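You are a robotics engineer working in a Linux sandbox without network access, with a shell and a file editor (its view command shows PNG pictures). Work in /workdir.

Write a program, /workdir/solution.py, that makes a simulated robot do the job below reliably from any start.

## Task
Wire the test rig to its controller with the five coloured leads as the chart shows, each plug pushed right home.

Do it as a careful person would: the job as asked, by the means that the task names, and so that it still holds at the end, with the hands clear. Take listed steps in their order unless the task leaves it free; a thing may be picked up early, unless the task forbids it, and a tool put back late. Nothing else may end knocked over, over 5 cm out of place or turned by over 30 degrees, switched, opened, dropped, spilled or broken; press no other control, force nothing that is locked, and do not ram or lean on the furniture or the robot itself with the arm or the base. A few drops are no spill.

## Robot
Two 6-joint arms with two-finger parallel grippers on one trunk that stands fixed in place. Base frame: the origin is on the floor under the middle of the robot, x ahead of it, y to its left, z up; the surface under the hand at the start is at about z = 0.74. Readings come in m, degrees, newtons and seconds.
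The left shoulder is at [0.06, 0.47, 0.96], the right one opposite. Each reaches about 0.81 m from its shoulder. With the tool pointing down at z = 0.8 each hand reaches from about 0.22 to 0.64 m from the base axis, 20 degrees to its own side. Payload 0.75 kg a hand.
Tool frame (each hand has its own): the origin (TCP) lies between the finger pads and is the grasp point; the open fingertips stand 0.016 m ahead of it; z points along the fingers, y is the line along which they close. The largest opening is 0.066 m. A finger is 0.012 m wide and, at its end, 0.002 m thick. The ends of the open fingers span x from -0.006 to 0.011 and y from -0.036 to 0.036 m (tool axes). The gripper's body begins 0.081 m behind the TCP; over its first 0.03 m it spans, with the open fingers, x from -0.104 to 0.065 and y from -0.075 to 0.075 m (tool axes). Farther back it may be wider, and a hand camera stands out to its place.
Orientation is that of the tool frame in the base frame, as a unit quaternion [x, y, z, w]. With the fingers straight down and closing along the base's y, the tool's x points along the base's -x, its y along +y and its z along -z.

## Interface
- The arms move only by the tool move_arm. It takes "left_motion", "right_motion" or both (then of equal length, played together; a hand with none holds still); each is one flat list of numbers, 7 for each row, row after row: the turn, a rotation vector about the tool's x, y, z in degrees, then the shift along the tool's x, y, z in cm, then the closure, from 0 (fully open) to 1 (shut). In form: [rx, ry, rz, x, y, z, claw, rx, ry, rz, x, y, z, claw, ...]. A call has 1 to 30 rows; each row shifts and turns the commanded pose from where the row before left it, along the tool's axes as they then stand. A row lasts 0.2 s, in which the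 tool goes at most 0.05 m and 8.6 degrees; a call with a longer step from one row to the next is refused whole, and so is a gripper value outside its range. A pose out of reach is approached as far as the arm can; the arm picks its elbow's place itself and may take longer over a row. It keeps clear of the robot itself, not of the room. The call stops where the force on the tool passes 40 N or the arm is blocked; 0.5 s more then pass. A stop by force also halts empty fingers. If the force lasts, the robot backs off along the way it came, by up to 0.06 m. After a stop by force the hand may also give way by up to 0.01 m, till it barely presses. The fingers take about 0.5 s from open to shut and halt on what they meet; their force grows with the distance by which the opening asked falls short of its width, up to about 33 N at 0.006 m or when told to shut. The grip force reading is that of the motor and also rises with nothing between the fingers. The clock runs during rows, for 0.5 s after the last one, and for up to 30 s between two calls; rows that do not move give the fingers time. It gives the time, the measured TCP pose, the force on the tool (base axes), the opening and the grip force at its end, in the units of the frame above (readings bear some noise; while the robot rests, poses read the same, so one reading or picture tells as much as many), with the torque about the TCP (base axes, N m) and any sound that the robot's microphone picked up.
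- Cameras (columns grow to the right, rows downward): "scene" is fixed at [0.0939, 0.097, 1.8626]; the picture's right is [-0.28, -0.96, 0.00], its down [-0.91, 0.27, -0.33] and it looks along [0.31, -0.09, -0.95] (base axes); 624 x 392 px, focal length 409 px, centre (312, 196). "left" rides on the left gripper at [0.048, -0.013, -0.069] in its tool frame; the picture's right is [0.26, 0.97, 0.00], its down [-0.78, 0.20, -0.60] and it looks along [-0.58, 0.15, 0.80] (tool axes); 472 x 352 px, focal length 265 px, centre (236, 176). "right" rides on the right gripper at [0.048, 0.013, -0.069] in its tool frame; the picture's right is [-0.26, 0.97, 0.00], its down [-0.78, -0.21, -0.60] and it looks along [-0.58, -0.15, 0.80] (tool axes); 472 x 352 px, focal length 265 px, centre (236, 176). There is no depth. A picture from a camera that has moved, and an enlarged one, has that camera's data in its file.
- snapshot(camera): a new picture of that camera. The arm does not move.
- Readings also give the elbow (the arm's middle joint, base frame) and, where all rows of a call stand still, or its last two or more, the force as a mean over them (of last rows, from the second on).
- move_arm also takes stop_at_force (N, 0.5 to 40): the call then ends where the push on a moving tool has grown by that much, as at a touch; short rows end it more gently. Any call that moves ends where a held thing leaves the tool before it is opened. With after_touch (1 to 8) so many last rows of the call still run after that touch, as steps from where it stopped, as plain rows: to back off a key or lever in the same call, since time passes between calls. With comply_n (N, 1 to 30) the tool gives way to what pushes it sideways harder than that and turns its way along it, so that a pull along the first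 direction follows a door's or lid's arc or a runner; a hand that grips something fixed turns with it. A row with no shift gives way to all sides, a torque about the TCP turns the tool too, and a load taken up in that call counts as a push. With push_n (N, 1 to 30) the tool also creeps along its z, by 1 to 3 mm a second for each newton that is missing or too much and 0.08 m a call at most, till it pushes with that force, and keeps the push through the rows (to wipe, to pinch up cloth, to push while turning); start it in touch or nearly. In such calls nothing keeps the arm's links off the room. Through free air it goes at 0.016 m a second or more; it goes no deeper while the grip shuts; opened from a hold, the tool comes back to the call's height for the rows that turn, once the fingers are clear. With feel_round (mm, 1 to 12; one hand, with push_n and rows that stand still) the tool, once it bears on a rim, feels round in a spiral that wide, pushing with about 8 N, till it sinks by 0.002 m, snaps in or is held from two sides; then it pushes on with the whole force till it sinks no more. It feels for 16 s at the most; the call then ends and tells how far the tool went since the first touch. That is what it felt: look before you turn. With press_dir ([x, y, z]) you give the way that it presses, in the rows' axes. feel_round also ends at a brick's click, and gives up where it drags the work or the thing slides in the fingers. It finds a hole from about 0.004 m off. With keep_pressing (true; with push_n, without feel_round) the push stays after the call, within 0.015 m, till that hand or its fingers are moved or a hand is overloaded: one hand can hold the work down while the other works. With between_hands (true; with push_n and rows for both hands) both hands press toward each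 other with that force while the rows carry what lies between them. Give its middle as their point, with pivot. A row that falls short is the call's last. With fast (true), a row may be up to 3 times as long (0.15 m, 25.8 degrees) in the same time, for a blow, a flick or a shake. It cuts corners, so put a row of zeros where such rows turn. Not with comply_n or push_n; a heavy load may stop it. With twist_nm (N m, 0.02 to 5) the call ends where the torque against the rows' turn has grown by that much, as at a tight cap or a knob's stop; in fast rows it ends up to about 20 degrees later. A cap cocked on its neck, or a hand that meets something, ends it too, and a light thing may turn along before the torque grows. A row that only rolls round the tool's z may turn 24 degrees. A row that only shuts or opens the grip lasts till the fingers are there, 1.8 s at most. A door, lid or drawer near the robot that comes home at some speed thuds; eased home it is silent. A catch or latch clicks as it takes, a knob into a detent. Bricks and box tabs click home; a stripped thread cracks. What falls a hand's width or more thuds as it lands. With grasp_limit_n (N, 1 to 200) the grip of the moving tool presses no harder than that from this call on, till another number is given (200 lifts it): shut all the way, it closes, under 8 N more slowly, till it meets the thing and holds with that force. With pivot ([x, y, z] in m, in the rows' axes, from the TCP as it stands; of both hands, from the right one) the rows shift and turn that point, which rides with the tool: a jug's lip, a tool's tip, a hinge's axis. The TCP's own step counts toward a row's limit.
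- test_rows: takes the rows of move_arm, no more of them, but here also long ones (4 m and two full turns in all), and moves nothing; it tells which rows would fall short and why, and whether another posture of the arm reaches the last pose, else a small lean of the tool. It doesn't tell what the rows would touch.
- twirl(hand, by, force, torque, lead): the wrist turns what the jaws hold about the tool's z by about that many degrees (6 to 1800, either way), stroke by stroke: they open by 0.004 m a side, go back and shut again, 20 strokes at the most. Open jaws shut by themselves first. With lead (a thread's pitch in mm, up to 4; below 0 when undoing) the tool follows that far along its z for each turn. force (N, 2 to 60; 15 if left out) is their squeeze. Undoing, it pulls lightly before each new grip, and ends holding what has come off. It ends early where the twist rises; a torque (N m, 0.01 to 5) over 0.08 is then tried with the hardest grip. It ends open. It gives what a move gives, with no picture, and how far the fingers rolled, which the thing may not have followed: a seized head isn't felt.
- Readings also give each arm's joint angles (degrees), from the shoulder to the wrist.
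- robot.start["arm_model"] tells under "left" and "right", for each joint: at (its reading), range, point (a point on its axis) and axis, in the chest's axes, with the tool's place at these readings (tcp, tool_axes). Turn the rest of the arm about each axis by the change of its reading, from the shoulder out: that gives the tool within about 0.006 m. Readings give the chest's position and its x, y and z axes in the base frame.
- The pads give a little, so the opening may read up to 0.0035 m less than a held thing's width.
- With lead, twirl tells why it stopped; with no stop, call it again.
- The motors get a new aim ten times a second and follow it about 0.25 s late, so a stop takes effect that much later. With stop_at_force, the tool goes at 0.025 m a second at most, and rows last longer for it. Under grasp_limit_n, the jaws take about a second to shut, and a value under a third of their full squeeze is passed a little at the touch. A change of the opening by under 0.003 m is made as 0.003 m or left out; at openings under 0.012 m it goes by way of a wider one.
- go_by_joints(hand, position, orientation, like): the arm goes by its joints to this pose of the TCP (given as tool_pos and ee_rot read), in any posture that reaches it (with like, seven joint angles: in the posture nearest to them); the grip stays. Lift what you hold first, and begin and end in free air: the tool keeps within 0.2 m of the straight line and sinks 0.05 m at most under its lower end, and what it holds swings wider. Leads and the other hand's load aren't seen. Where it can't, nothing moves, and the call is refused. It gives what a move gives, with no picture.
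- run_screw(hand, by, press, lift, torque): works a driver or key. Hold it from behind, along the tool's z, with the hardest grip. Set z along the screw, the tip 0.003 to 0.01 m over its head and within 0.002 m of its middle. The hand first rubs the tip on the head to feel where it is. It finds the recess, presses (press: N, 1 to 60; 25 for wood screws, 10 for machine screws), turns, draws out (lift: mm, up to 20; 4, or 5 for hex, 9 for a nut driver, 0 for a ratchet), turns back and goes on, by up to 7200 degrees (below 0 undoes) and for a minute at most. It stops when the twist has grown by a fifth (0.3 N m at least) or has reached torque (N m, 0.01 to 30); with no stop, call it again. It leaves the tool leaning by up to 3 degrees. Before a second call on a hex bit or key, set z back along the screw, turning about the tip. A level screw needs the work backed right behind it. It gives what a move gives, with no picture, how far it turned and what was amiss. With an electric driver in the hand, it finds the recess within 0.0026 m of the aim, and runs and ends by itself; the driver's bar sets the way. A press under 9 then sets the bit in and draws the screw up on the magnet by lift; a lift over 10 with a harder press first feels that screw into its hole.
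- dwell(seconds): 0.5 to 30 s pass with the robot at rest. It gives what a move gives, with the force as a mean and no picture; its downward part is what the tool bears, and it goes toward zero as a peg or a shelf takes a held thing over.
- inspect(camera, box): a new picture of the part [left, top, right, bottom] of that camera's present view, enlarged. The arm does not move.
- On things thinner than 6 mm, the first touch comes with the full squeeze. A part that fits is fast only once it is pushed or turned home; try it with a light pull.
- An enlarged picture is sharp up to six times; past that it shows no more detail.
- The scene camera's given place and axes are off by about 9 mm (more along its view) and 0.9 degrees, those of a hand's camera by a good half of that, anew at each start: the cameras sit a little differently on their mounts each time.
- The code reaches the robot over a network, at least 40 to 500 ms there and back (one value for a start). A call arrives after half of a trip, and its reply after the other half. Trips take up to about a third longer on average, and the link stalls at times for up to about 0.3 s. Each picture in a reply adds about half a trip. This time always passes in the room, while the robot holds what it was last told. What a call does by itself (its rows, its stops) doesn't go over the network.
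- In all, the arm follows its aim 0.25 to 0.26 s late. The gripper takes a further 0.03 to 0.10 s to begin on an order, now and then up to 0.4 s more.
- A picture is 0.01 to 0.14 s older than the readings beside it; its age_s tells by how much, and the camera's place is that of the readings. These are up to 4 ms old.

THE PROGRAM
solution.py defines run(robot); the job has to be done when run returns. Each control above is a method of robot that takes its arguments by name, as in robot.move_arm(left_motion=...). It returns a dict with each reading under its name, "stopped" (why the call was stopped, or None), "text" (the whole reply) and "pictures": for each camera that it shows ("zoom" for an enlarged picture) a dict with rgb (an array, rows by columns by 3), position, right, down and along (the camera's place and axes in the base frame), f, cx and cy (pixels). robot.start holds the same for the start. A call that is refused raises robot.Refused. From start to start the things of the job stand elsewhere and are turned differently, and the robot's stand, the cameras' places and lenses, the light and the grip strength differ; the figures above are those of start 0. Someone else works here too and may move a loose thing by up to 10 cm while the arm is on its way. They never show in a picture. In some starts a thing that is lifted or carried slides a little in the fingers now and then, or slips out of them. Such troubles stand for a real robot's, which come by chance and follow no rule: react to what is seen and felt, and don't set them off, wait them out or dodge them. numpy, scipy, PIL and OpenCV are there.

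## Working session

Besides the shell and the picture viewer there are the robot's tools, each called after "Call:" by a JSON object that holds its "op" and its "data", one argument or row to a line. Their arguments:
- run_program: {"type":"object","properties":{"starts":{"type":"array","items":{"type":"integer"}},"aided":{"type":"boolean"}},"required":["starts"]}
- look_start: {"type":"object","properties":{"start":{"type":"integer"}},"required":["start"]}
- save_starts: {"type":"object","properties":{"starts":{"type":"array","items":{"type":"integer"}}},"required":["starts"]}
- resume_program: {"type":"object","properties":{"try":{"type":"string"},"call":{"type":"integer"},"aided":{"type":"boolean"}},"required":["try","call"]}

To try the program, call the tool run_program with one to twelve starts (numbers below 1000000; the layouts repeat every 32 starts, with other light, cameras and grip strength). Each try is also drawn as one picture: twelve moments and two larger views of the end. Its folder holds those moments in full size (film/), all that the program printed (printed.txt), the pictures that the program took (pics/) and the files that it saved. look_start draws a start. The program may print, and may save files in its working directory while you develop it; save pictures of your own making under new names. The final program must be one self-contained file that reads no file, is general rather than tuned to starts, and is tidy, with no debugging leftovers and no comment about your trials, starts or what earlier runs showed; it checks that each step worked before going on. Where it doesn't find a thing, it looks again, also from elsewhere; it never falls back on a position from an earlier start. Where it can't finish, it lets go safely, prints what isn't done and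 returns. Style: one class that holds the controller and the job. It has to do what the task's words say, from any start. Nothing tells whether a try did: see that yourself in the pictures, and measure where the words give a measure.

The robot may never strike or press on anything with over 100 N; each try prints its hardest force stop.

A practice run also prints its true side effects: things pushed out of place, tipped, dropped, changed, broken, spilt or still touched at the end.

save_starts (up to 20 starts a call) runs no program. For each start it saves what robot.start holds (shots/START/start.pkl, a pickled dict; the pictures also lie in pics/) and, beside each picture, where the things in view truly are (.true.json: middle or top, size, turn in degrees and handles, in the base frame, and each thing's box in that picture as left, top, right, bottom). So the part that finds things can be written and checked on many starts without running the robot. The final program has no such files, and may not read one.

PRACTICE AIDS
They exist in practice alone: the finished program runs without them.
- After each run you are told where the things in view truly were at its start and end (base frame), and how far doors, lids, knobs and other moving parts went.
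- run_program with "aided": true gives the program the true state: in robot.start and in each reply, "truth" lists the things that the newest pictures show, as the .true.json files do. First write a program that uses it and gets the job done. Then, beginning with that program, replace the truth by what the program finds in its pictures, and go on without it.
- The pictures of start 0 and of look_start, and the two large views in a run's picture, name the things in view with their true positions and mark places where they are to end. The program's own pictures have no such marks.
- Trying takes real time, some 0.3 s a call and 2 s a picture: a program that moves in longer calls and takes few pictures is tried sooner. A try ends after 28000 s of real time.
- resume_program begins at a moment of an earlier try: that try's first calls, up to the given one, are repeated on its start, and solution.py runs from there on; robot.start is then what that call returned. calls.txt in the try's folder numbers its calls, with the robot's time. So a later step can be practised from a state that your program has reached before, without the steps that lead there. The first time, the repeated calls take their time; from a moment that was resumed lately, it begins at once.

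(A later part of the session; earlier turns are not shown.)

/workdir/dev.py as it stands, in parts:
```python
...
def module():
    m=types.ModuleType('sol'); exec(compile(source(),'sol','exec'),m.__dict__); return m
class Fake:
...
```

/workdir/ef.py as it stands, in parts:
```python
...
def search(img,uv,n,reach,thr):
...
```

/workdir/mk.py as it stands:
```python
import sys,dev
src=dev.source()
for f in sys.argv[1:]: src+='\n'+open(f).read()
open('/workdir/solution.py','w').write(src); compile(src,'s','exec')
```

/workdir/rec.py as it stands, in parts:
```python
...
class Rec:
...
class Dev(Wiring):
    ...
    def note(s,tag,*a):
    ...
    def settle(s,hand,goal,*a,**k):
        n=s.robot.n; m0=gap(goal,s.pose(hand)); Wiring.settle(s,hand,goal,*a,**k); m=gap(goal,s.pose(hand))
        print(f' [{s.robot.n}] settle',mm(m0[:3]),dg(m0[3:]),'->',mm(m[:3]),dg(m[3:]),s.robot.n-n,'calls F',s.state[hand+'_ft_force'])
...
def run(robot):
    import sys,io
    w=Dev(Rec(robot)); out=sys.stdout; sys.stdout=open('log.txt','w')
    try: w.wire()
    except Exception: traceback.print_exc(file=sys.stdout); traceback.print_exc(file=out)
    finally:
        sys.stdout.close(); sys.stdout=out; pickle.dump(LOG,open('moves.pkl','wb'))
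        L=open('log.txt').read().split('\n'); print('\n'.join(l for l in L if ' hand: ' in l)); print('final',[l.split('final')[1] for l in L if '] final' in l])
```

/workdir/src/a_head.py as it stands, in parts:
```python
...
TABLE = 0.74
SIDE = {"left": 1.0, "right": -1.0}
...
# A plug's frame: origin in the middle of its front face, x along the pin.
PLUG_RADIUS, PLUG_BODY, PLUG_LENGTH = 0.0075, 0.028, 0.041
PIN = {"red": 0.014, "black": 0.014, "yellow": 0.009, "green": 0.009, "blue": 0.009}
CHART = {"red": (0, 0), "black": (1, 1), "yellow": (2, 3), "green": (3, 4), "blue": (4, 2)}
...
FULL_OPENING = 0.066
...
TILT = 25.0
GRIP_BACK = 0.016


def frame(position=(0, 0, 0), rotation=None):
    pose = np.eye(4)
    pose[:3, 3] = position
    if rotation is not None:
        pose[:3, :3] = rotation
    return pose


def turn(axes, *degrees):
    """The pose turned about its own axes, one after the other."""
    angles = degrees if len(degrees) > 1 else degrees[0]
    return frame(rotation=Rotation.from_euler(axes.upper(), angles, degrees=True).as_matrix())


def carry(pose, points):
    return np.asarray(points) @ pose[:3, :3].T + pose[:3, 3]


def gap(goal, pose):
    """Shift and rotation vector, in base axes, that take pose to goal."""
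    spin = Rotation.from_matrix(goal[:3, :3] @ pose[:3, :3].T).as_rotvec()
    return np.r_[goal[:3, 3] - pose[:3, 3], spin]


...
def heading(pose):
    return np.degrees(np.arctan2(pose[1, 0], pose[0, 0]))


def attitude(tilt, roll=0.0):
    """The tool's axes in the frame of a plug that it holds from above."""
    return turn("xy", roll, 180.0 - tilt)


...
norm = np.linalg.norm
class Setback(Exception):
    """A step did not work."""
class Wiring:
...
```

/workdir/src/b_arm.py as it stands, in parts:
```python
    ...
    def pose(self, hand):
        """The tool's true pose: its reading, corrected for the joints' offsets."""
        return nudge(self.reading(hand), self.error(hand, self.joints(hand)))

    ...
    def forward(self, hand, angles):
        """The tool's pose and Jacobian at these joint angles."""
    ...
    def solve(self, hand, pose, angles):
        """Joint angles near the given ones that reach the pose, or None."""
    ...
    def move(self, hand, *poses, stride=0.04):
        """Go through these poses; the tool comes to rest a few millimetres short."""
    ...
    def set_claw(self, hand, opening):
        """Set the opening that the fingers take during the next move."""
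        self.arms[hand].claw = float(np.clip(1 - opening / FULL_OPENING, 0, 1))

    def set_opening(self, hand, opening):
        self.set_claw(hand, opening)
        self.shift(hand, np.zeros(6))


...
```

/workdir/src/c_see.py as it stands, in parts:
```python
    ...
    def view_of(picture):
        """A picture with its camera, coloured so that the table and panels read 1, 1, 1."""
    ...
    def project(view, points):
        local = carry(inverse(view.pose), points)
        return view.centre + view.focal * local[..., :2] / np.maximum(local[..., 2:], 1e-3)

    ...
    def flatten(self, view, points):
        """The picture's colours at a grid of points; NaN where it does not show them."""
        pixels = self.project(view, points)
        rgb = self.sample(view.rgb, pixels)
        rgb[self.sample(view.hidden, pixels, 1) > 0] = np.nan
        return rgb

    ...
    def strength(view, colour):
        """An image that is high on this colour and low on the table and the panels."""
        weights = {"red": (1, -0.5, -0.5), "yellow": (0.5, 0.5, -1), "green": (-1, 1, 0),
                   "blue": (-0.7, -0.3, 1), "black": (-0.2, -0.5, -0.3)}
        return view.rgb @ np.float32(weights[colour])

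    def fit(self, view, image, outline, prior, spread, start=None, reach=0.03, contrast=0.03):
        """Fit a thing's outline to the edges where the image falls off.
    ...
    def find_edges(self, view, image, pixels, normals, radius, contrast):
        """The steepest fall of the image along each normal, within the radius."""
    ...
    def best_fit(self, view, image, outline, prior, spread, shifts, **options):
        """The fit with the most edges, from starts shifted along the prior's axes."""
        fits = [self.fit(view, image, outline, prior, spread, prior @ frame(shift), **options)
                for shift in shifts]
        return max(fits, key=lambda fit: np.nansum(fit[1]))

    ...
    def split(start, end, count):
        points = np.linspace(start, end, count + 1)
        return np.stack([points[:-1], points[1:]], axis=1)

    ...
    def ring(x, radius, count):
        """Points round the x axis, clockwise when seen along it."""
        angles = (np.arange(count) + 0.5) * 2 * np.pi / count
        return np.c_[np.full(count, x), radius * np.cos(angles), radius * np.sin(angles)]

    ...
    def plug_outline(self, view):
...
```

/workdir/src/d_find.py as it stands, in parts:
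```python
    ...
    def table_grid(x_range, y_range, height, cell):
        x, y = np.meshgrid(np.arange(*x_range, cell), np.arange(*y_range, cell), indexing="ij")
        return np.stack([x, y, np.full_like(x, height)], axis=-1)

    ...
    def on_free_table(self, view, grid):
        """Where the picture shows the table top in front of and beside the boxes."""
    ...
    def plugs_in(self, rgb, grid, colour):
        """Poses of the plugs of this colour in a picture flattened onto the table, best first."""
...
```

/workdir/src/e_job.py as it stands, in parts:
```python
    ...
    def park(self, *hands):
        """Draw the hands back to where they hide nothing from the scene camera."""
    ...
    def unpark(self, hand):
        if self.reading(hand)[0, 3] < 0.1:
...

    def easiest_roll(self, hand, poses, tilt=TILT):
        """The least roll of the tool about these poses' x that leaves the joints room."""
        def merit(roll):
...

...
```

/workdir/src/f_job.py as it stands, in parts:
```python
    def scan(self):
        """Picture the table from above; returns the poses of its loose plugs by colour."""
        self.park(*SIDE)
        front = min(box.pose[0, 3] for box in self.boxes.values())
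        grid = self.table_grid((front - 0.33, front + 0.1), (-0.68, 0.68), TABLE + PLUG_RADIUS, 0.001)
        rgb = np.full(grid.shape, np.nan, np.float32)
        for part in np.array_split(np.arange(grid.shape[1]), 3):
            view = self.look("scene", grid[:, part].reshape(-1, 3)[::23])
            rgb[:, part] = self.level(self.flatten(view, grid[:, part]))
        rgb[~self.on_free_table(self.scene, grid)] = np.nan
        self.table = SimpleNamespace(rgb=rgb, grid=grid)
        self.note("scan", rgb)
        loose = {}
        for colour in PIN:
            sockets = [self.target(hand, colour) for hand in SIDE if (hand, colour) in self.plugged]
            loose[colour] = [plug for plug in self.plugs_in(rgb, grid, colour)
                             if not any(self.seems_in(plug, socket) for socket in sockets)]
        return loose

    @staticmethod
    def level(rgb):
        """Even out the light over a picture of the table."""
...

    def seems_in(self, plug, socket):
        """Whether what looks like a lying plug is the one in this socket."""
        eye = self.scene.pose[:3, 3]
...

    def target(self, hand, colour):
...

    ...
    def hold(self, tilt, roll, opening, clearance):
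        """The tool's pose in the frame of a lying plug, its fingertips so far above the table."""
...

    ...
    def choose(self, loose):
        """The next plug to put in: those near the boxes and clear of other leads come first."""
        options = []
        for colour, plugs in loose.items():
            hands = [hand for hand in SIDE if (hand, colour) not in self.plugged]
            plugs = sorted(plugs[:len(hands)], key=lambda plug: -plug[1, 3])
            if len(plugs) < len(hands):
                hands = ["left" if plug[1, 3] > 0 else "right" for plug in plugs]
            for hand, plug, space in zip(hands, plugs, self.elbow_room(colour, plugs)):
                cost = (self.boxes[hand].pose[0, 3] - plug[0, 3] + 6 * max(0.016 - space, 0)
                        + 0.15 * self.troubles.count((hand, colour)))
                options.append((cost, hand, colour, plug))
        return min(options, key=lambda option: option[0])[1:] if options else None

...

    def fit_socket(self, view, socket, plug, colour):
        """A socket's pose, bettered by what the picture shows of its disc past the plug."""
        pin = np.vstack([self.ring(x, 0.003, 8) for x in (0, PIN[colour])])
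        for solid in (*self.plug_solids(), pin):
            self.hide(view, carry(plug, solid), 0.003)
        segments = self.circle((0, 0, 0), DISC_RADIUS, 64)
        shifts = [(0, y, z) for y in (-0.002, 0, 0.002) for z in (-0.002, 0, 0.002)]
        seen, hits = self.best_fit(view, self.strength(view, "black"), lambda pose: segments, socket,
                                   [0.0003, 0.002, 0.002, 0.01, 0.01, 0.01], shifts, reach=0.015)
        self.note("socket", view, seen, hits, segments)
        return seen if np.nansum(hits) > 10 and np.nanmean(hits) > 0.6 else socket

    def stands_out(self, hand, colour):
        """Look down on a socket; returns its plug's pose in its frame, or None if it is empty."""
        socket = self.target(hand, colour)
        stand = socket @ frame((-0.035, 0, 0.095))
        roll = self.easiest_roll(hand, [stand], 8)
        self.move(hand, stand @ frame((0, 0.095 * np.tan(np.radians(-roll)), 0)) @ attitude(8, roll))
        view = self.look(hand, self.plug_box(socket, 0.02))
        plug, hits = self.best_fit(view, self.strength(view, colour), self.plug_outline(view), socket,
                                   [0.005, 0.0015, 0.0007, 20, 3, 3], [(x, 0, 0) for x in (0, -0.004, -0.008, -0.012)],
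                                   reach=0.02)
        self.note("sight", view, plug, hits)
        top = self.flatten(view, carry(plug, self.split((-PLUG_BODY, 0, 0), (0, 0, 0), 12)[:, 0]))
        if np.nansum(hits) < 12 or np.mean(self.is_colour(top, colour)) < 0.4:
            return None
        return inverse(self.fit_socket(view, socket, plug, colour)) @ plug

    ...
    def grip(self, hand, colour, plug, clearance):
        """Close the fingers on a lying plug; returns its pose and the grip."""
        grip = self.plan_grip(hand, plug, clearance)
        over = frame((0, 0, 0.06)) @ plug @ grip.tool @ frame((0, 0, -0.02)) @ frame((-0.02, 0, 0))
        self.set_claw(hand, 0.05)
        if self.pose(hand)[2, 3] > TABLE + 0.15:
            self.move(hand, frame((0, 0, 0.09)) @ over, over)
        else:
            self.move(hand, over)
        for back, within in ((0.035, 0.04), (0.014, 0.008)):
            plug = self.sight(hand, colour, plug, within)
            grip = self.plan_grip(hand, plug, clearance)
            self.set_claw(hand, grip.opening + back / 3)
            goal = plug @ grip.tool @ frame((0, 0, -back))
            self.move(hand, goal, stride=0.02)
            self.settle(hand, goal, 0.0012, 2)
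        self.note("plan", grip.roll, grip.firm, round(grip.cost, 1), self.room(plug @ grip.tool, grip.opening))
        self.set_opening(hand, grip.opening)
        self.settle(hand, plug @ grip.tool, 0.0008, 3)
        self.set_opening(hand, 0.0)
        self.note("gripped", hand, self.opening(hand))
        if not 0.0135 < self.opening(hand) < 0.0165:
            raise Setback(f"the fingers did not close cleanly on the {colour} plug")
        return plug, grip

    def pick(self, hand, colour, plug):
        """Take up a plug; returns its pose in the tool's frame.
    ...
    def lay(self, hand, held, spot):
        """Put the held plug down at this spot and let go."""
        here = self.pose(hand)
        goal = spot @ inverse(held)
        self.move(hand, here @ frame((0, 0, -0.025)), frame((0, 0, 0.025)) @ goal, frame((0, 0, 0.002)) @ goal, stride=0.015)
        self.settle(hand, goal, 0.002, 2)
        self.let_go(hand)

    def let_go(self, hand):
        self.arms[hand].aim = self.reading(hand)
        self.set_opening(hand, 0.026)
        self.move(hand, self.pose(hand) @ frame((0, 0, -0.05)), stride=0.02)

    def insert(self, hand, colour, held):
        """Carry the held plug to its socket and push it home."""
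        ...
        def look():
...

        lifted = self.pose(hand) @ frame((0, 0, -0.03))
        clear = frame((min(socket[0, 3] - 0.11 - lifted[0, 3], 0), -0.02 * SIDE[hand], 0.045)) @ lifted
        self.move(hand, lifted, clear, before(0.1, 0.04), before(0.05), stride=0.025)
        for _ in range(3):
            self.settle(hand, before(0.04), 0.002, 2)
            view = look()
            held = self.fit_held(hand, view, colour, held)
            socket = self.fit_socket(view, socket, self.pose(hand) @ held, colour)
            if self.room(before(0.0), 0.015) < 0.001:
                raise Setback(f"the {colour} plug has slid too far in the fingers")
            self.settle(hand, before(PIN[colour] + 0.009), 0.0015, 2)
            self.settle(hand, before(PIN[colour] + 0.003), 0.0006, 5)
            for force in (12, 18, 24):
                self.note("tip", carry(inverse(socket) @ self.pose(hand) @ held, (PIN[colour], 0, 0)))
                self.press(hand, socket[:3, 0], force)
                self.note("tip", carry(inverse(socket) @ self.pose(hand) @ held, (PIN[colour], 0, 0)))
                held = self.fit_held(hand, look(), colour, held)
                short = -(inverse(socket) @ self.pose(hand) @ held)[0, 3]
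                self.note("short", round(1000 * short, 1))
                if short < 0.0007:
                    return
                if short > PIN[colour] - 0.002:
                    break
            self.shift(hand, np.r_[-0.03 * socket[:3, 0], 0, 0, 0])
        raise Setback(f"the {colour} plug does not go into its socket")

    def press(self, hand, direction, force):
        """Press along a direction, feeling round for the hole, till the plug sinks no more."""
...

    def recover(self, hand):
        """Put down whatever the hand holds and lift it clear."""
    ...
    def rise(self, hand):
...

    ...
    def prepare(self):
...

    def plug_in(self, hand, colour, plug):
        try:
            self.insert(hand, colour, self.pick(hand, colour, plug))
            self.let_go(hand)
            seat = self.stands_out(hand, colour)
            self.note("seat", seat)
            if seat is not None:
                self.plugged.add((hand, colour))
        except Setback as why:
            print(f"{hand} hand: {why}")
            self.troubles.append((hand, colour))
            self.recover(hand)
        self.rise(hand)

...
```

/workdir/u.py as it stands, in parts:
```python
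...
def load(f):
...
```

View /workdir/v/m.png

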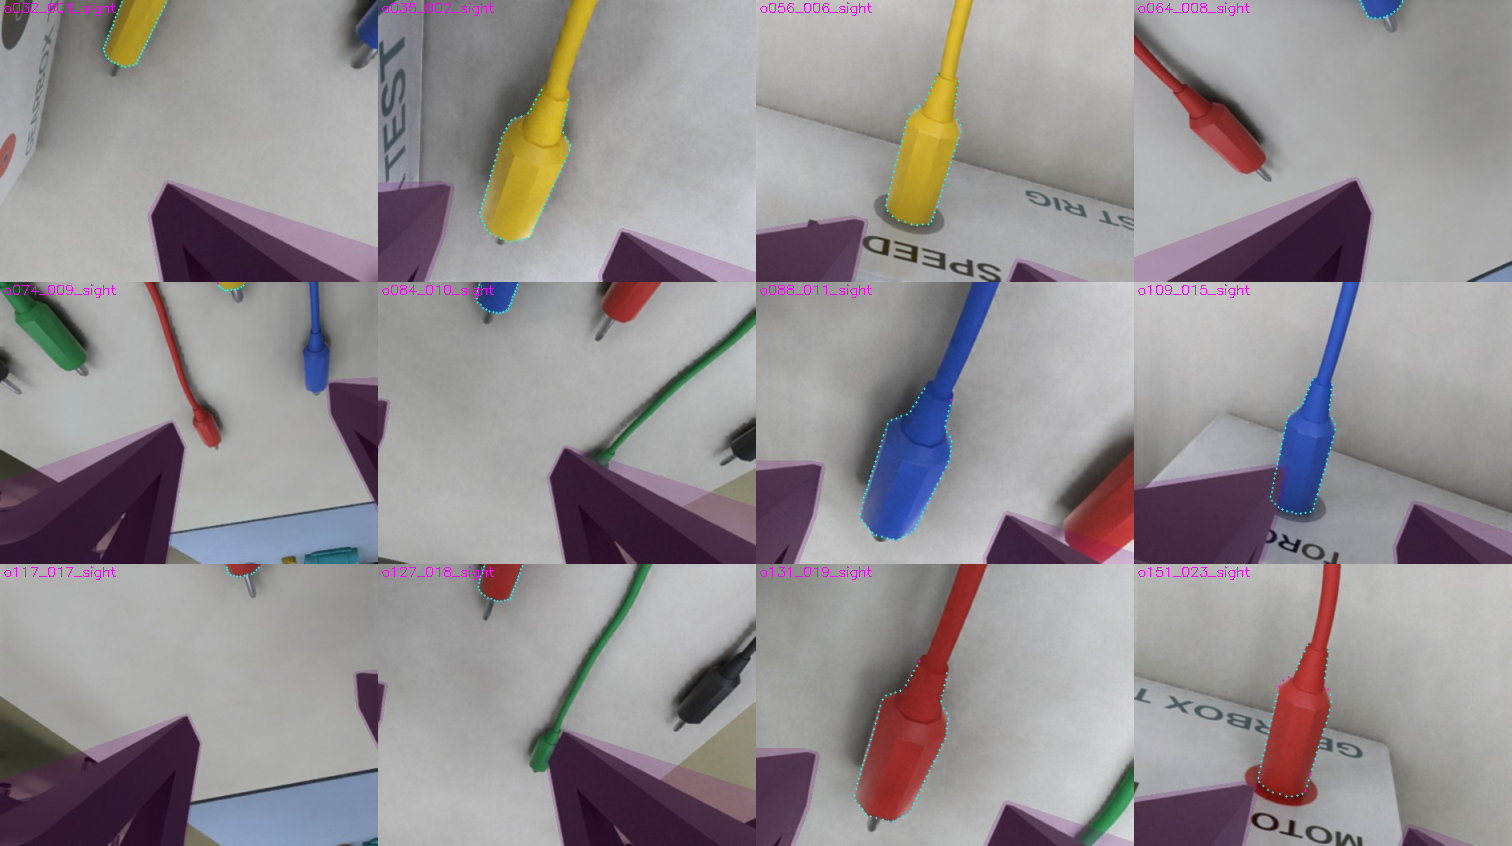

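```bash
cd /workdir; sed -n '78,114p' runs/013_start3/calls.txt | awk '{printf "%s:%s:%s ", $1,$2,$4}'; echo; grep -E "short|seat|STOP|tip" runs/013_start3/log.txt | cut -c1-110 | tail -22; python3 - <<'E'
from dev import *
S=module(); st=pickle.load(open('shots/3/start.pkl','rb'));w=S.Wiring(Fake(st))
L=pickle.load(open('runs/013_start3/moves.pkl','rb'))
D=[];T=[]
for h,n,aim,rd,q,F,M,stop,opt in L:
    if stop or opt or h!='left': continue
    J=w.forward(h,q)[1]; D.append(np.linalg.solve(J,S.gap(aim,rd))); T.append(-J.T@np.r_[F,M])
D=np.array(D);T=np.array(T)
for j in range(6):
    k=np.polyfit(D[:,j],T[:,j],1); print(j,'K',k.round(2),'corr',np.corrcoef(D[:,j],T[:,j])[0,1].round(2),'dq pct deg',np.degrees(np.percentile(D[:,j],[2,15,50,85,98])).round(2),'tau',np.percentile(T[:,j],[2,50,98]).round(2))
E
```

```text
78:136.8:move_arm 79:137.3:inspect 80:138.1:inspect 81:138.8:inspect 82:141.4:move_arm 83:145.4:move_arm 84:146.0:inspect 85:147.9:move_arm 86:149.1:move_arm 87:150.3:move_arm 88:150.8:inspect 89:152.8:move_arm 90:154.0:move_arm 91:155.2:move_arm 92:156.4:move_arm 93:157.8:move_arm 94:159.0:move_arm 95:160.3:move_arm 96:161.8:move_arm 97:166.6:move_arm 98:168.0:move_arm 99:168.6:inspect 100:170.6:move_arm 101:171.7:move_arm 102:172.9:move_arm 103:174.1:move_arm 104:180.4:move_arm 105:180.9:inspect 106:182.7:move_arm 107:184.3:move_arm 108:185.9:move_arm 109:186.4:inspect 110:188.3:move_arm 111:191.5:move_arm 112:192.1:inspect 113:192.8:inspect 114:193.6:inspect 
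 [52] short -1.4
 [56] seat [-0.8  0.   0.2]
 [103] tip [-3.3  0.3  0.3]
  STOP 104 stopped in row 15 (left hand): the force on the tool passed its limit at 40 N (the readings are fro
 [104] tip [10.5 -1.3 -2.2]
 [105] short -1.3
 [109] seat [ 0.4 -0.5 -1.2]
 [145] tip [-3.2 -0.3 -0.3]
  STOP 146 stopped in row 15 (left hand): it sank and bears again, or is held from two sides; the commanded po
 [146] tip [16.1  0.  -2.6]
 [147] short -1.8
 [151] seat [ 0.9  0.3 -3. ]
 [195] tip [-3.4 -0.1 -0.5]
  STOP 196 stopped in row 15 (left hand): it sank and bears again, or is held from two sides; the commanded po
 [196] tip [10.6 -1.  -2.1]
 [197] short -1.4
 [201] seat [-0.5 -0.1 -0.5]
 [252] tip [-2.3 -0.4 -0.4]
  STOP 253 stopped in row 15 (left hand): it sank and bears again, or is held from two sides; the commanded po
 [253] tip [15.5  0.  -1.9]
 [254] short -1.2
 [258] seat [ 0.6  0.3 -0.9]
0 K [23.53  0.1 ] corr 0.22 dq pct deg [-1.2  -0.34 -0.04  0.27  0.5 ] tau [-1.61  0.06  1.25]
1 K [25.76 -0.02] corr 0.22 dq pct deg [-1.57  0.1   0.79  1.11  1.42] tau [-1.41 -0.2   4.85]
2 K [205.46  -0.12] corr 0.77 dq pct deg [-1.71 -0.89 -0.2   0.44  0.78] tau [-4.66 -2.44  4.29]
3 K [ 2.05 -0.04] corr 0.15 dq pct deg [-2.6  -1.16  0.09  0.81  1.46] tau [-0.52 -0.03  0.46]
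4 K [20.3  -0.83] corr 0.1 dq pct deg [-0.76 -0.29  0.15  0.58  1.03] tau [-2.9  -1.29  2.94]
5 K [-0.52  0.  ] corr -0.15 dq pct deg [-1.47 -0.62  0.05  0.81  2.12] tau [-0.1   0.01  0.08]
```

```bash
cd /workdir; cat > t8.py <<'E'
from dev import *
import re,u
from scipy.optimize import minimize
S=module(); R='runs/013_start3'
W=pickle.load(open(R+'/w029.pkl','rb')); w=S.Wiring.__new__(S.Wiring); vars(w).update(W)
fs=sorted(glob.glob(R+'/pics/*zoom.png')); print(len(fs)); 
pics=[u.load(f) for f in fs]; pics=[p for p in pics if p['rgb'].shape[1]==472]
log=open(R+'/log.txt').read().split('\n'); items=[];col=None
for l in log:
    if l.startswith('=='): col=l.split()[4]
    m=re.match(r' \[(\d+)\] (sight|held) \[(.*?)\] ypr \[(.*?)\] hits (\d+)',l)
    if m: items.append((int(m[1]),m[2],col,np.array(m[3].split(),float)/1000,np.array(m[4].split(),float),int(m[5])))
print(len(pics),len(items))
data=[]
for p,(n,tag,col,pos,ypr,hits) in zip(pics,items):
    if tag=='sight' and hits>50 and n<290 and col!='black':
        v=w.view_of(p); g=S.frame(pos)@S.turn('zyx',*ypr)
        sh=[(0,y,z) for y in np.arange(-.012,.013,.004) for z in(-.006,0,.006)]
        Q,h=w.best_fit(v,w.strength(v,col),w.plug_outline(v),g,[.01,.01,.01,20,10,15],sh,reach=.05)
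        if np.nanmean(h)>.85: data.append((v,col,Q,np.nanmean(h)))
print([(d[1],round(d[3],2)) for d in data])
def solids(x):
    c=1/np.cos(np.pi/8); Rr=.0074
    body=[(0,Rr-x[6]),(-x[6],Rr),(-x[0],Rr),(-x[0]-x[1],x[2])]; sl=[(-x[0]-x[1],x[3]),(-x[5],x[4])]
    return np.vstack([w.ring(a,r*c,8) for a,r in body]),np.vstack([w.ring(a,r/np.cos(np.pi/8)*.96,8) for a,r in sl])
def cost(x):
    x=x/1000; w.plug_solids=lambda:solids(x); S.PLUG_LENGTH=x[5]; tot=[]
    for v,col,Q,_ in data:
        o=w.plug_outline(v); im=w.strength(v,col); P,h=w.fit(v,im,o,Q,[.01,.01,.01,20,10,15],reach=.008)
        sg=o(P); e=w.project(v,S.carry(P,sg)); al=e[:,1]-e[:,0]; nr=al[:,::-1]*(1,-1)/np.linalg.norm(al,axis=1)[:,None]; px=e.mean(1)
        ed,f,seen=w.find_edges(v,im,px,nr,4,.03); m=np.sum((px-ed)*nr,1)[f&seen]; tot.append(np.mean(np.minimum(np.abs(m),2)))
    return np.mean(tot)
x=np.array([28,3,5,4.5,2.8,41,0.01]); best=cost(x); print(best)
for step in(.6,.3,.3,.15):
    for k in range(7):
        for sgn in(1,-1):
            while True:
                y=x.copy(); y[k]+=sgn*step
                if y[k]<0: break
                c=cost(y)
                if c<best: x,best=y,c
                else: break
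    print(x,best)
E
python3 t8.py
```

```text
94
46 46
[('yellow', np.float64(0.99)), ('yellow', np.float64(1.0)), ('blue', np.float64(1.0)), ('red', np.float64(0.99)), ('green', np.float64(1.0)), ('green', np.float64(1.0))]
0.3264512507186322
[27.4   3.    5.    4.5   2.8  41.    0.01] 0.29352614745131284
[27.4   3.    5.    4.5   2.8  41.    0.31] 0.28658843329615075
[27.4   3.3   5.    4.5   2.8  41.    0.61] 0.27617003472182305
[27.4   3.3   5.    4.5   2.8  41.    0.61] 0.27617003472182305
```

```bash
cd /workdir; python3 - <<'E'
s=open('src/a_head.py').read()
s=s.replace("0.0075, 0.028, 0.041","0.0074, 0.0275, 0.041")
s=s.replace("GRIP_BACK = 0.016\n","GRIP_BACK = 0.016\nHOME_GAP = 0.0015\n")
open('src/a_head.py','w').write(s)
s=open('src/f_job.py').read()
s=s.replace('''        over = frame((0, 0, 0.06)) @ plug @ grip.tool @ frame((0, 0, -0.02)) @ frame((-0.02, 0, 0))
''','''        over = plug @ grip.tool @ frame((0.025, 0, -0.085))
''')
s=s.replace("self.move(hand, frame((0, 0, 0.09)) @ over, over)","self.move(hand, frame((0, 0, 0.08)) @ over, over)")
s=s.replace('''    def fit_socket(self, view, socket, plug, colour):''','''    def fit_socket(self, view, socket, plug, colour, spread):''')
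s=s.replace('''        shifts = [(0, y, z) for y in (-0.002, 0, 0.002) for z in (-0.002, 0, 0.002)]
''','''        shifts = np.mgrid[-1:2, -1:2, -1:2].reshape(3, -1).T * spread
''')
s=s.replace("[0.0003, 0.002, 0.002, 0.01, 0.01, 0.01], shifts","[*spread, 0.01, 0.01, 0.01], shifts")
s=s.replace("self.fit_socket(view, socket, plug, colour)) @ plug","self.fit_socket(view, socket, plug, colour, (0.002, 0.002, 0.0001))) @ plug")
s=s.replace("self.pose(hand) @ held, colour)\n            if self.room","self.pose(hand) @ held, colour, (0.0003, 0.002, 0.002))\n            if self.room")
s=s.replace("[0.005, 0.0015, 0.0007, 20, 3, 3]","[0.005, 0.002, 0.0002, 20, 3, 3]")
s=s.replace("if short < 0.0007:","if short < HOME_GAP / 2:")
a=s.index("    def scan(self)"); b=s.index("    @staticmethod\n    def level")
s=s[:a]+'''    def scan(self, closely=False):
        """Picture the table from above; returns the poses of its loose plugs by colour."""
        self.park(*SIDE)
        front = min(box.pose[0, 3] for box in self.boxes.values())
        grid = self.table_grid((front - 0.33, front + 0.1), (-0.68, 0.68), TABLE + PLUG_RADIUS, 0.001)
        rgb = np.full(grid.shape, np.nan, np.float32)
        for part in np.array_split(np.arange(grid.shape[1]), 3):
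            view = self.look("scene", grid[:, part].reshape(-1, 3)[::23])
            rgb[:, part] = self.level(self.flatten(view, grid[:, part]))
        rgb[~self.on_free_table(self.scene, grid)] = np.nan
        if closely:
            self.scan_by_hand(rgb, grid, front)
        self.table = SimpleNamespace(rgb=rgb, grid=grid)
        self.note("scan", rgb)
        loose = {}
        for colour in PIN:
            sockets = [self.target(hand, colour) for hand in SIDE if (hand, colour) in self.plugged]
            loose[colour] = [plug for plug in self.plugs_in(rgb, grid, colour)
                             if not any(self.seems_in(plug, socket) for socket in sockets)]
        return loose

    def scan_by_hand(self, rgb, grid, front):
        """Lay the hand cameras' views of the table over the scene camera's."""
        nearest = np.full(grid.shape[:2], 0.2)
        for hand, side in SIDE.items():
            self.unpark(hand)
            self.set_claw(hand, FULL_OPENING)
            for back, y in ((0.13, 0.12), (0.13, 0.3), (0.13, 0.48), (0.27, 0.48), (0.27, 0.3), (0.27, 0.12)):
                self.move(hand, frame((front - back, side * y, TABLE + 0.25)) @ attitude(-10))
                view = self.look(hand)
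                seen = self.level(self.flatten(view, grid))
                distance = norm(grid[..., :2] - (front - back + 0.02, side * y), axis=-1)
                better = (distance < nearest) & ~np.isnan(seen[..., 0]) & self.on_free_table(view, grid)
                rgb[better], nearest[better] = seen[better], distance[better]
            self.park(hand)

'''+s[b:]
s=s.replace('''hands = ["left" if plug[1, 3] > 0 else "right" for plug in plugs]''','''hands = ["left" if np.sin(np.radians(heading(plug))) + 5 * plug[1, 3] > 0 else "right" for plug in plugs]''')
a=s.index("    def plug_in(self")
s=s[:a]+'''    def check(self, hand, colour):
        """See that a plug is home, and press it on where it is not; notes the outcome."""
        self.plugged.discard((hand, colour))
        for tries_left in (2, 1, 0):
            seat = self.stands_out(hand, colour)
            self.note("seat", hand, colour, seat)
            if seat is not None and seat[0, 3] > -HOME_GAP:
                self.plugged.add((hand, colour))
            if seat is None or seat[0, 3] > -HOME_GAP or not tries_left:
                return
            self.reseat(hand, colour, seat[0, 3])

    def reseat(self, hand, colour, out):
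        socket = self.target(hand, colour)
        roll = self.easiest_roll(hand, [socket])
        goal = socket @ frame((out, 0, 0)) @ turn("x", roll) @ self.hold(TILT, 0, 0.024, 0.0)
        self.set_claw(hand, 0.028)
        self.move(hand, goal @ frame((0, 0, -0.06)), goal @ frame((0, 0, -0.015)), stride=0.02)
        self.settle(hand, goal, 0.0006, 5)
        self.set_opening(hand, 0.0)
        self.press(hand, socket[:3, 0], 20)
        self.let_go(hand)

    def plug_in(self, hand, colour, plug):
        self.insert(hand, colour, self.pick(hand, colour, plug))
        self.let_go(hand)
        self.check(hand, colour)

    def check_all(self, hand):
        self.unpark(hand)
        self.set_claw(hand, FULL_OPENING)
        for colour in sorted(PIN, key=lambda colour: CHART[colour][hand == "right"]):
            self.check(hand, colour)

    def attempt(self, step, hand, *more):
        """Do a step with one hand, which ends empty and clear whether it works or not."""
        try:
            step(hand, *more)
        except Setback as why:
            print(f"{hand} hand: {why}")
            self.troubles.append((hand, *more[:1]))
            self.recover(hand)
        self.rise(hand)
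        self.park(hand)

    def wire(self):
        self.prepare()
        for _ in range(3):
            while len(self.plugged) < 2 * len(CHART) and len(self.troubles) < 12:
                task = self.choose(self.scan()) or self.choose(self.scan(closely=True))
                if task is None:
                    break
                self.attempt(self.plug_in, *task)
            self.note("finalcheck")
            for hand in SIDE:
                self.attempt(self.check_all, hand)
            if len(self.plugged) == 2 * len(CHART):
                return


def run(robot):
    Wiring(robot).wire()
'''
s=s.replace('''        self.let_go(hand)
        self.check(hand, colour)
''','''        self.let_go(hand)
        self.check(hand, colour)
        if (hand, colour) not in self.plugged:
            raise Setback(f"the {colour} plug did not stay home")
''')
open('src/f_job.py','w').write(s)
s=open('rec.py').read()
s=s.replace("print('final',[l.split('final')[1] for l in L if '] final' in l])","print('plugged',len(w.plugged),'gaps',[l.split('seat')[1].split('[')[-1].split()[0] for l in L if '] seat' in l][-10:],'real',round(time.time()-t0))")
s=s.replace("w=Dev(Rec(robot)); out","t0=time.time(); w=Dev(Rec(robot)); out")
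open('rec.py','w').write(s)
E
python3 mk.py rec.py
```

```text
(no output)
```

Call:
{"op": "run_program", "data": {
  "starts": [0,1,14,37]
}}

```text
start 0: the program ran to its end; ended at 1140 s after 914 calls; force stops 35, the hardest at 40 N; side effects: none; picture: runs/014_start0/film.png
truly, at the start (base frame, m): red lead middle [0.388, 0.094, 0.743]; red plug middle [0.4, 0.445, 0.748], turned -1.0 degrees; red plug middle [0.376, -0.256, 0.748], turned -1.0 degrees; black lead middle [0.284, -0.011, 0.743]; black plug middle [0.303, 0.315, 0.748], turned -2.0 degrees; black plug middle [0.265, -0.337, 0.748], turned -2.0 degrees; yellow lead middle [0.448, -0.063, 0.745]; yellow plug middle [0.45, 0.261, 0.748], turned 2.0 degrees; yellow plug middle [0.445, -0.387, 0.748], turned 179.0 degrees; green lead middle [0.367, -0.096, 0.743]; green plug middle [0.363, 0.264, 0.748], turned 2.0 degrees; green plug middle [0.374, -0.456, 0.748], turned 2.0 degrees; blue lead middle [0.451, -0.089, 0.743]; blue plug middle [0.49, 0.245, 0.748], turned -6.0 degrees; blue plug middle [0.407, -0.421, 0.748], turned 177.0 degrees
truly, at the end (base frame, m): red lead middle [0.331, 0.207, 0.75]; red plug middle [0.531, 0.41, 0.79], turned 32.0 degrees; red plug middle [0.419, -0.038, 0.751], turned 64.0 degrees; black lead middle [0.345, 0.166, 0.753]; black plug middle [0.531, 0.345, 0.79], turned 87.0 degrees; black plug middle [0.413, -0.092, 0.75], turned 24.0 degrees; yellow lead middle [0.426, 0.01, 0.759]; yellow plug middle [0.529, 0.255, 0.79], turned -89.0 degrees; yellow plug middle [0.529, -0.235, 0.79], turned -93.0 degrees; green lead middle [0.388, -0.054, 0.757]; green plug middle [0.529, 0.18, 0.79], turned -3.0 degrees;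 green plug middle [0.529, -0.295, 0.79], turned -100.0 degrees; blue lead middle [0.441, -0.056, 0.759]; blue plug middle [0.529, 0.105, 0.79], turned 81.0 degrees; blue plug middle [0.529, -0.175, 0.79], turned 91.0 degrees
right hand: the red plug does not go into its socket
left hand: the black plug does not sit right in the fingers
right hand: the black plug is not where it lay
right hand: the black plug is not where it lay
left hand: the black plug has slid too far in the fingers
right hand: the red plug has slid too far in the fingers
right hand: the black plug is not where it lay
right hand: the red plug does not sit right in the fingers
right hand: the red plug does not go into its socket
right hand: the black plug is not where it lay
right hand: the red plug has slid too far in the fingers
right hand: the black plug does not sit right in the fingers
plugged 8 gaps ['-1.3', '0.1', '-0.8', '-0.6', '-0.7', 'right', 'right', '-0.6', '-0.9', '-0.9'] real 3234

start 1: the program ran to its end; ended at 847 s after 632 calls; force stops 14, the hardest at 40 N; side effects: none; picture: runs/014_start1/film.png
truly, at the start (base frame, m): red lead middle [0.389, -0.031, 0.743]; red plug middle [0.363, 0.319, 0.748], turned 5.0 degrees; red plug middle [0.414, -0.381, 0.748], turned 5.0 degrees; black lead middle [0.277, 0.003, 0.743]; black plug middle [0.297, 0.329, 0.748], turned -3.0 degrees; black plug middle [0.257, -0.323, 0.748], turned -3.0 degrees; yellow lead middle [0.505, 0.01, 0.743]; yellow plug middle [0.512, 0.334, 0.748], turned 0.0 degrees; yellow plug middle [0.519, -0.312, 0.748], turned 12.0 degrees; green lead middle [0.466, 0.12, 0.743]; green plug middle [0.435, 0.479, 0.748], turned 5.0 degrees; green plug middle [0.491, -0.24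, 0.748], turned -7.0 degrees; blue lead middle [0.465, -0.058, 0.743]; blue plug middle [0.434, 0.276, 0.748], turned 7.0 degrees; blue plug middle [0.496, -0.392, 0.748], turned 6.0 degrees
truly, at the end (base frame, m): red lead middle [0.36, 0.064, 0.745]; red plug middle [0.41, 0.382, 0.748], turned 173.0 degrees; red plug middle [0.456, -0.05, 0.751], turned -37.0 degrees; black lead middle [0.25, 0.116, 0.737]; black plug middle [0.296, 0.409, 0.748], turned -23.0 degrees; black plug middle [0.408, -0.111, 0.752], turned -111.0 degrees; yellow lead middle [0.423, 0.011, 0.758]; yellow plug middle [0.529, 0.254, 0.789], turned 81.0 degrees; yellow plug middle [0.529, -0.235, 0.79], turned -92.0 degrees; green lead middle [0.412, -0.026, 0.756]; green plug middle [0.529, 0.18, 0.79], turned -87.0 degrees; green plug middle [0.529, -0.295, 0.79], turned -91.0 degrees; blue lead middle [0.411, 0.039, 0.755]; blue plug middle [0.426, 0.168, 0.755], turned 164.0 degrees; blue plug middle [0.529, -0.175, 0.79], turned 99.0 degrees
left hand: the blue plug has slid too far in the fingers
right hand: the red plug has slid too far in the fingers
left hand: the red plug has slid too far in the fingers
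left hand: the black plug is not where it lay
left hand: the fingers did not close cleanly on the blue plug
right hand: the black plug is not where it lay
left hand: stopped in row 13 (left hand): the force on the tool passed its limit at 40 N (the readings are from after the stop); the commanded pose is now the measured one
right hand: the red plug does not sit right in the fingers
left hand: the black plug is not where it lay
left hand: the fingers did not close cleanly on the blue plug
left hand: the red plug is not where it lay
right hand: the black plug does not sit right in the fingers
left hand: stopped in row 14 (left hand): the force on the tool passed its limit at 40 N (the readings are from after the stop); the commanded pose is now the measured one
left hand: stopped in row 3 (left hand): the force on the tool passed its limit at 40 N (the readings are from after the stop); the commanded pose is now the measured one
plugged 3 gaps ['left', 'left', 'left', 'left', 'left', 'right', 'right', '-0.7', '-0.8', '-0.6'] real 2120

start 14: the program ran to its end; ended at 992 s after 622 calls; force stops 4, the hardest at 42 N; side effects: none; picture: runs/014_start14/film.png
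truly, at the start (base frame, m): red lead middle [0.442, 0.071, 0.744]; red plug middle [0.415, 0.42, 0.748], turned 4.0 degrees; red plug middle [0.467, -0.279, 0.748], turned 3.0 degrees; black lead middle [0.282, -0.159, 0.743]; black plug middle [0.231, 0.163, 0.748], turned 10.0 degrees; black plug middle [0.334, -0.48, 0.748], turned 10.0 degrees; yellow lead middle [0.442, -0.143, 0.743]; yellow plug middle [0.463, 0.179, 0.748], turned 0.0 degrees; yellow plug middle [0.429, -0.464, 0.748], turned -1.0 degrees; green lead middle [0.31, -0.044, 0.743]; green plug middle [0.327, 0.316, 0.748], turned -2.0 degrees; green plug middle [0.295, -0.403, 0.748], turned 1.0 degrees; blue lead middle [0.402, -0.067, 0.743]; blue plug middle [0.44, 0.267, 0.748], turned -7.0 degrees; blue plug middle [0.365, -0.402, 0.748], turned -5.0 degrees
truly, at the end (base frame, m): red lead middle [0.359, 0.067, 0.757]; red plug middle [0.481, 0.31, 0.79], turned -83.0 degrees; red plug middle [0.481, -0.135, 0.79], turned 99.0 degrees; black lead middle [0.248, -0.044, 0.749]; black plug middle [0.231, 0.222, 0.748], turned 138.0 degrees; black plug middle [0.481, -0.195, 0.79], turned 90.0 degrees; yellow lead middle [0.379, -0.086, 0.759]; yellow plug middle [0.479, 0.155, 0.79], turned 92.0 degrees; yellow plug middle [0.479, -0.335, 0.79], turned -90.0 degrees; green lead middle [0.342, -0.151, 0.758]; green plug middle [0.479, 0.08, 0.79], turned -79.0 degrees; green plug middle [0.479, -0.395, 0.79], turned -90.0 degrees; blue lead middle [0.392, -0.093, 0.761]; blue plug middle [0.479, 0.006, 0.79], turned -92.0 degrees; blue plug middle [0.479, -0.275, 0.79], turned -89.0 degrees
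right hand: the black plug has slid too far in the fingers
left hand: stopped in row 11 (left hand): the arm was blocked (arm near the robot's body); the commanded pose is now the measured one
left hand: stopped in row 11 (left hand): the arm was blocked (arm near the robot's body); the commanded pose is now the measured one
left hand: stopped in row 11 (left hand): the arm was blocked (arm near the robot's body); the commanded pose is now the measured one
left hand: stopped in row 11 (left hand): the arm was blocked (arm near the robot's body); the commanded pose is now the measured one
left hand: stopped in row 11 (left hand): the arm was blocked (arm near the robot's body); the commanded pose is now the measured one
left hand: stopped in row 11 (left hand): the arm was blocked (arm near the robot's body); the commanded pose is now the measured one
left hand: stopped in row 11 (left hand): the arm was blocked (arm near the robot's body); the commanded pose is now the measured one
left hand: stopped in row 11 (left hand): the arm was blocked (arm near the robot's body); the commanded pose is now the measured one
left hand: stopped in row 11 (left hand): the arm was blocked (arm near the robot's body); the commanded pose is now the measured one
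left hand: stopped in row 11 (left hand): the arm was blocked (arm near the robot's body); the commanded pose is now the measured one
left hand: stopped in row 11 (left hand): the arm was blocked (arm near the robot's body); the commanded pose is now the measured one
plugged 9 gaps ['-1.', 'left', '-0.6', '-0.5', '-0.6', '-1.', '0.1', '-0.6', '-0.9', '-0.4'] real 2282

start 37: the program ran to its end; ended at 735 s after 615 calls; force stops 4, the hardest at 40 N; side effects: rig black lead a on the floor; rig black lead b on the floor; picture: runs/014_start37/film.png
truly, at the start (base frame, m): red lead middle [0.464, 0.115, 0.743]; red plug middle [0.422, 0.459, 0.748], turned 5.0 degrees; red plug middle [0.514, -0.221, 0.748], turned -6.0 degrees; black lead middle [0.329, -0.09, 0.744]; black plug middle [0.273, 0.23, 0.748], turned 5.0 degrees; black plug middle [0.374, -0.411, 0.748], turned 9.0 degrees; yellow lead middle [0.505, -0.011, 0.744]; yellow plug middle [0.453, 0.292, 0.748], turned 34.0 degrees; yellow plug middle [0.49, -0.327, 0.748], turned -173.0 degrees; green lead middle [0.307, 0.034, 0.743]; green plug middle [0.334, 0.391, 0.748], turned -3.0 degrees; green plug middle [0.273, -0.324, 0.748], turned -4.0 degrees; blue lead middle [0.426, -0.013, 0.743]; blue plug middle [0.4, 0.322, 0.748], turned 5.0 degrees; blue plug middle [0.451, -0.348, 0.748], turned 5.0 degrees
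truly, at the end (base frame, m): red lead middle [0.452, 0.184, 0.757]; red plug middle [0.531, 0.41, 0.79], turned -90.0 degrees; red plug middle [0.531, -0.035, 0.79], turned -89.0 degrees; black lead middle [0.251, -0.015, 0.034]; yellow lead middle [0.426, 0.011, 0.758]; yellow plug middle [0.529, 0.255, 0.79], turned -118.0 degrees; yellow plug middle [0.529, -0.235, 0.79], turned 91.0 degrees; green lead middle [0.294, -0.032, 0.747]; green plug middle [0.529, 0.18, 0.79], turned -89.0 degrees; green plug middle [0.26, -0.352, 0.748], turned -154.0 degrees; blue lead middle [0.398, 0.049, 0.75]; blue plug middle [0.398, 0.369, 0.748], turned 24.0 degrees; blue plug middle [0.529, -0.175, 0.79], turned 14.0 degrees
right hand: the black plug does not sit right in the fingers
left hand: the fingers did not close cleanly on the blue plug
right hand: the fingers did not close cleanly on the green plug
left hand: the fingers did not close cleanly on the blue plug
right hand: the fingers did not close cleanly on the green plug
left hand: the fingers did not close cleanly on the blue plug
right hand: the fingers did not close cleanly on the green plug
left hand: the fingers did not close cleanly on the blue plug
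left hand: the black plug is not where it lay
right hand: the fingers did not close cleanly on the green plug
left hand: the blue plug is not where it lay
right hand: the fingers did not close cleanly on the green plug
plugged 3 gaps ['left', 'left', 'left', 'left', 'left', '-1.', 'right', '-0.8', '-0.9', 'right'] real 2378
```

```bash
cd /workdir; cat > lg.py <<'E'
import sys,re
d,a,b=sys.argv[1],int(sys.argv[2]),int(sys.argv[3]); skip=sys.argv[4] if len(sys.argv)>4 else 'zzzz'; n=0
for l in open(f'runs/{d}/log.txt'):
    m=re.search(r'\[(\d+)\] |STOP (\d+)',l)
    if m: n=int(m[1] or m[2])
    if a<=n<=b and not re.search(skip,l): print(re.sub(r'\s+',' ',l.strip().replace('; the commanded pose is now the measured one','').replace('(the readings are from after the stop)',''))[:150])
E
for s in 0 1; do echo START $s; grep -E "^==| hand: |short|seat" runs/014_start$s/log.txt | cut -c1-90 | sed -e 's/\[[0-9]*\] short/s/' -e 's/space//' | tr -s ' ' | awk '/^==/{printf "\n"}{printf "%s |",$0}' | cut -c1-260; echo; done
```

```text
START 0

== [27] t=34.0 left blue [503. 252.5] 83 [30.8] | s -0.6 | [55] seat left blue [-0.7 -0.2 -0. ] |
== [60] t=74.4 left yellow [462.1 268.8] 90 [59.2] | s -0.2 | [91] seat left yellow [-0.7 0.2 -0. ] |
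== [96] t=123.8 right yellow [ 456.7 -341.3] -85 [22.6] | s -1.6 | [128] seat right yellow [-0.8 -0.1 0.2] |
== [133] t=168.5 left red [413. 451.1] 88 [137.6] | s 0.1 | [163] seat left red [-1.4 -0. -0. ] |
== [168] t=212.2 right blue [ 405.3 -477.8] -99 [17.5] | s 4.9 | s 4.8 | s 4.6 | s -1.1 | [217] seat right blue [-0.7 0. -0.1] |
== [222] t=280.6 left green [375.4 272.5] 90 [39.7] | s -0.4 | [248] seat left green [-0.6 -0.2 -0.1] |
== [253] t=320.3 right green [ 380.6 -474.6] -86 [135.5] | s 3.3 | s -1.5 | [286] seat right green [-0.6 -0. -0. ] |
== [291] t=365.6 right red [ 379.4 -230.9] -85 [8.9] | s 5.4 | s 5.1 | s 4.9 | s 9.0 | s 8.7 | s 8.6 | s 8.8 | s 8.3 | s 8.2 |right hand: the red plug does not go into its socket |
== [379] t=466.8 left black [319. 319.8] 74 [36.8] |left hand: the black plug does not sit right in the fingers |
== [411] t=510.5 right black [ 479.5 -656. ] 0 [335.1] |right hand: the black plug is not where it lay |
== [421] t=524.5 right black [ 484.4 -656. ] 0 [334.5] |right hand: the black plug is not where it lay |
== [431] t=538.6 left black [434.3 355.1] 35 [21.6] | s 7.7 | s 7.0 | s 5.5 |left hand: the black plug has slid too far in the fingers |
== [475] t=615.6 right red [442.7 -54.4] -19 [8.1] | s 4.1 | s 3.7 | s 3.8 | s 4.6 | s 4.7 | s 4.6 |right hand: the red plug has slid too far in the fingers |
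== [549] t=699.7 left black [434.6 350. ] 30 [34.3] | s -0.3 | [577] seat left black [ 0.3 0. -0. ] |
== [582] t=739.4 right black [ 440. -656.] 180 [344.3] |right hand: the black plug is not where it lay |
== [592] t=758.5 right red [433.9 -57.2] -32 [11.] |right hand: the red plug does not sit right in the fingers |
== [647] t=822.9 right red [433.1 -55.1] -32 [7.3] | s 13.3 | s 4.8 | s 5.0 | s 4.8 | s 4.0 | s 3.9 | s 4.1 |right hand: the red plug does not go into its socket |
== [733] t=919.9 right black [ 301.4 -655. ] 0 [409.6] |right hand: the black plug is not where it lay |
== [743] t=933.6 right red [437.4 -56.8] -29 [11.8] | s 8.3 | s 8.6 | s 8.6 |right hand: the red plug has slid too far in the fingers |
== [801] t=1001.7 right black [ 267.5 -182. ] -90 [87.2] | s 4.3 | s 4.1 |right hand: the black plug does not sit right in the fingers | [839] seat left red [-1.4 -0.1 -0. ] | [841] seat left black [ 0.1 -0.2 0.1] | [843] seat left yellow [-0.9 -0. -0. ] | [84

START 1

== [29] t=38.7 left yellow [517.7 344. ] 90 [81.] | s -0.7 | [59] seat left yellow [-1.3 -0.3 -0.1] |
== [64] t=88.2 right yellow [ 522.4 -321. ] -84 [26.3] | s -1.6 | [112] seat right yellow [-0.7 -0.1 -0.1] |
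== [117] t=156.3 right blue [ 501.5 -419.3] -84 [70.4] | s -0.5 | [164] seat right blue [-0.5 0.1 -0.1] |
== [169] t=221.5 left green [440.6 492.1] 92 [132.6] | s -1.6 | [197] seat left green [-0.8 -0. -0.1] |
== [202] t=266.5 right green [ 490.3 -304. ] -90 [28.1] | s -1.1 | [252] seat right green [-0.8 -0. -0.1] |
== [257] t=335.0 left blue [427.9 333. ] 105 [52.4] | s 9.3 |left hand: the blue plug has slid too far in the fingers |
== [296] t=387.1 right red [ 418.2 -398.7] -84 [81.3] | s 3.9 | s 3.6 | s 5.5 | s 4.5 | s 6.8 | s 8.0 |right hand: the red plug has slid too far in the fingers |
== [352] t=460.6 left red [350.7 349.4] 74 [33.8] |left hand: the red plug has slid too far in the fingers |
== [378] t=496.8 left black [301.9 343.2] 86 [19.4] |left hand: the black plug is not where it lay |
== [388] t=512.1 left blue [425.7 148.5] -116 [17.3] |left hand: the fingers did not close cleanly on the blue plug |
== [409] t=535.7 right black [ 319.9 -663. ] 0 [409.8] |right hand: the black plug is not where it lay |
== [420] t=553.4 left red [420.5 430.4] 33 [120.1] |left hand: stopped in row 13 (left hand): the force on the tool passed its limit at 40 N ( |
== [428] t=566.5 right red [432.9 39.1] -36 [11.2] | s 14.3 |right hand: the red plug does not sit right in the fingers |
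== [497] t=659.5 left black [302. 342.6] 85 [100.5] |left hand: the black plug is not where it lay |
== [507] t=674.7 left blue [425.3 148.3] -116 [14.2] |left hand: the fingers did not close cleanly on the blue plug |
== [528] t=698.3 left red [410. 392.1] 87 [107.7] |left hand: the red plug is not where it lay |
== [538] t=713.9 right black [ 257.9 -345.5] -94 [190.2] |right hand: the black plug does not sit right in the fingers |left hand: stopped in row 14 (left hand): the force on the tool passed its limit at 40 N ( | [576] seat right red None | [578] seat right bl
```

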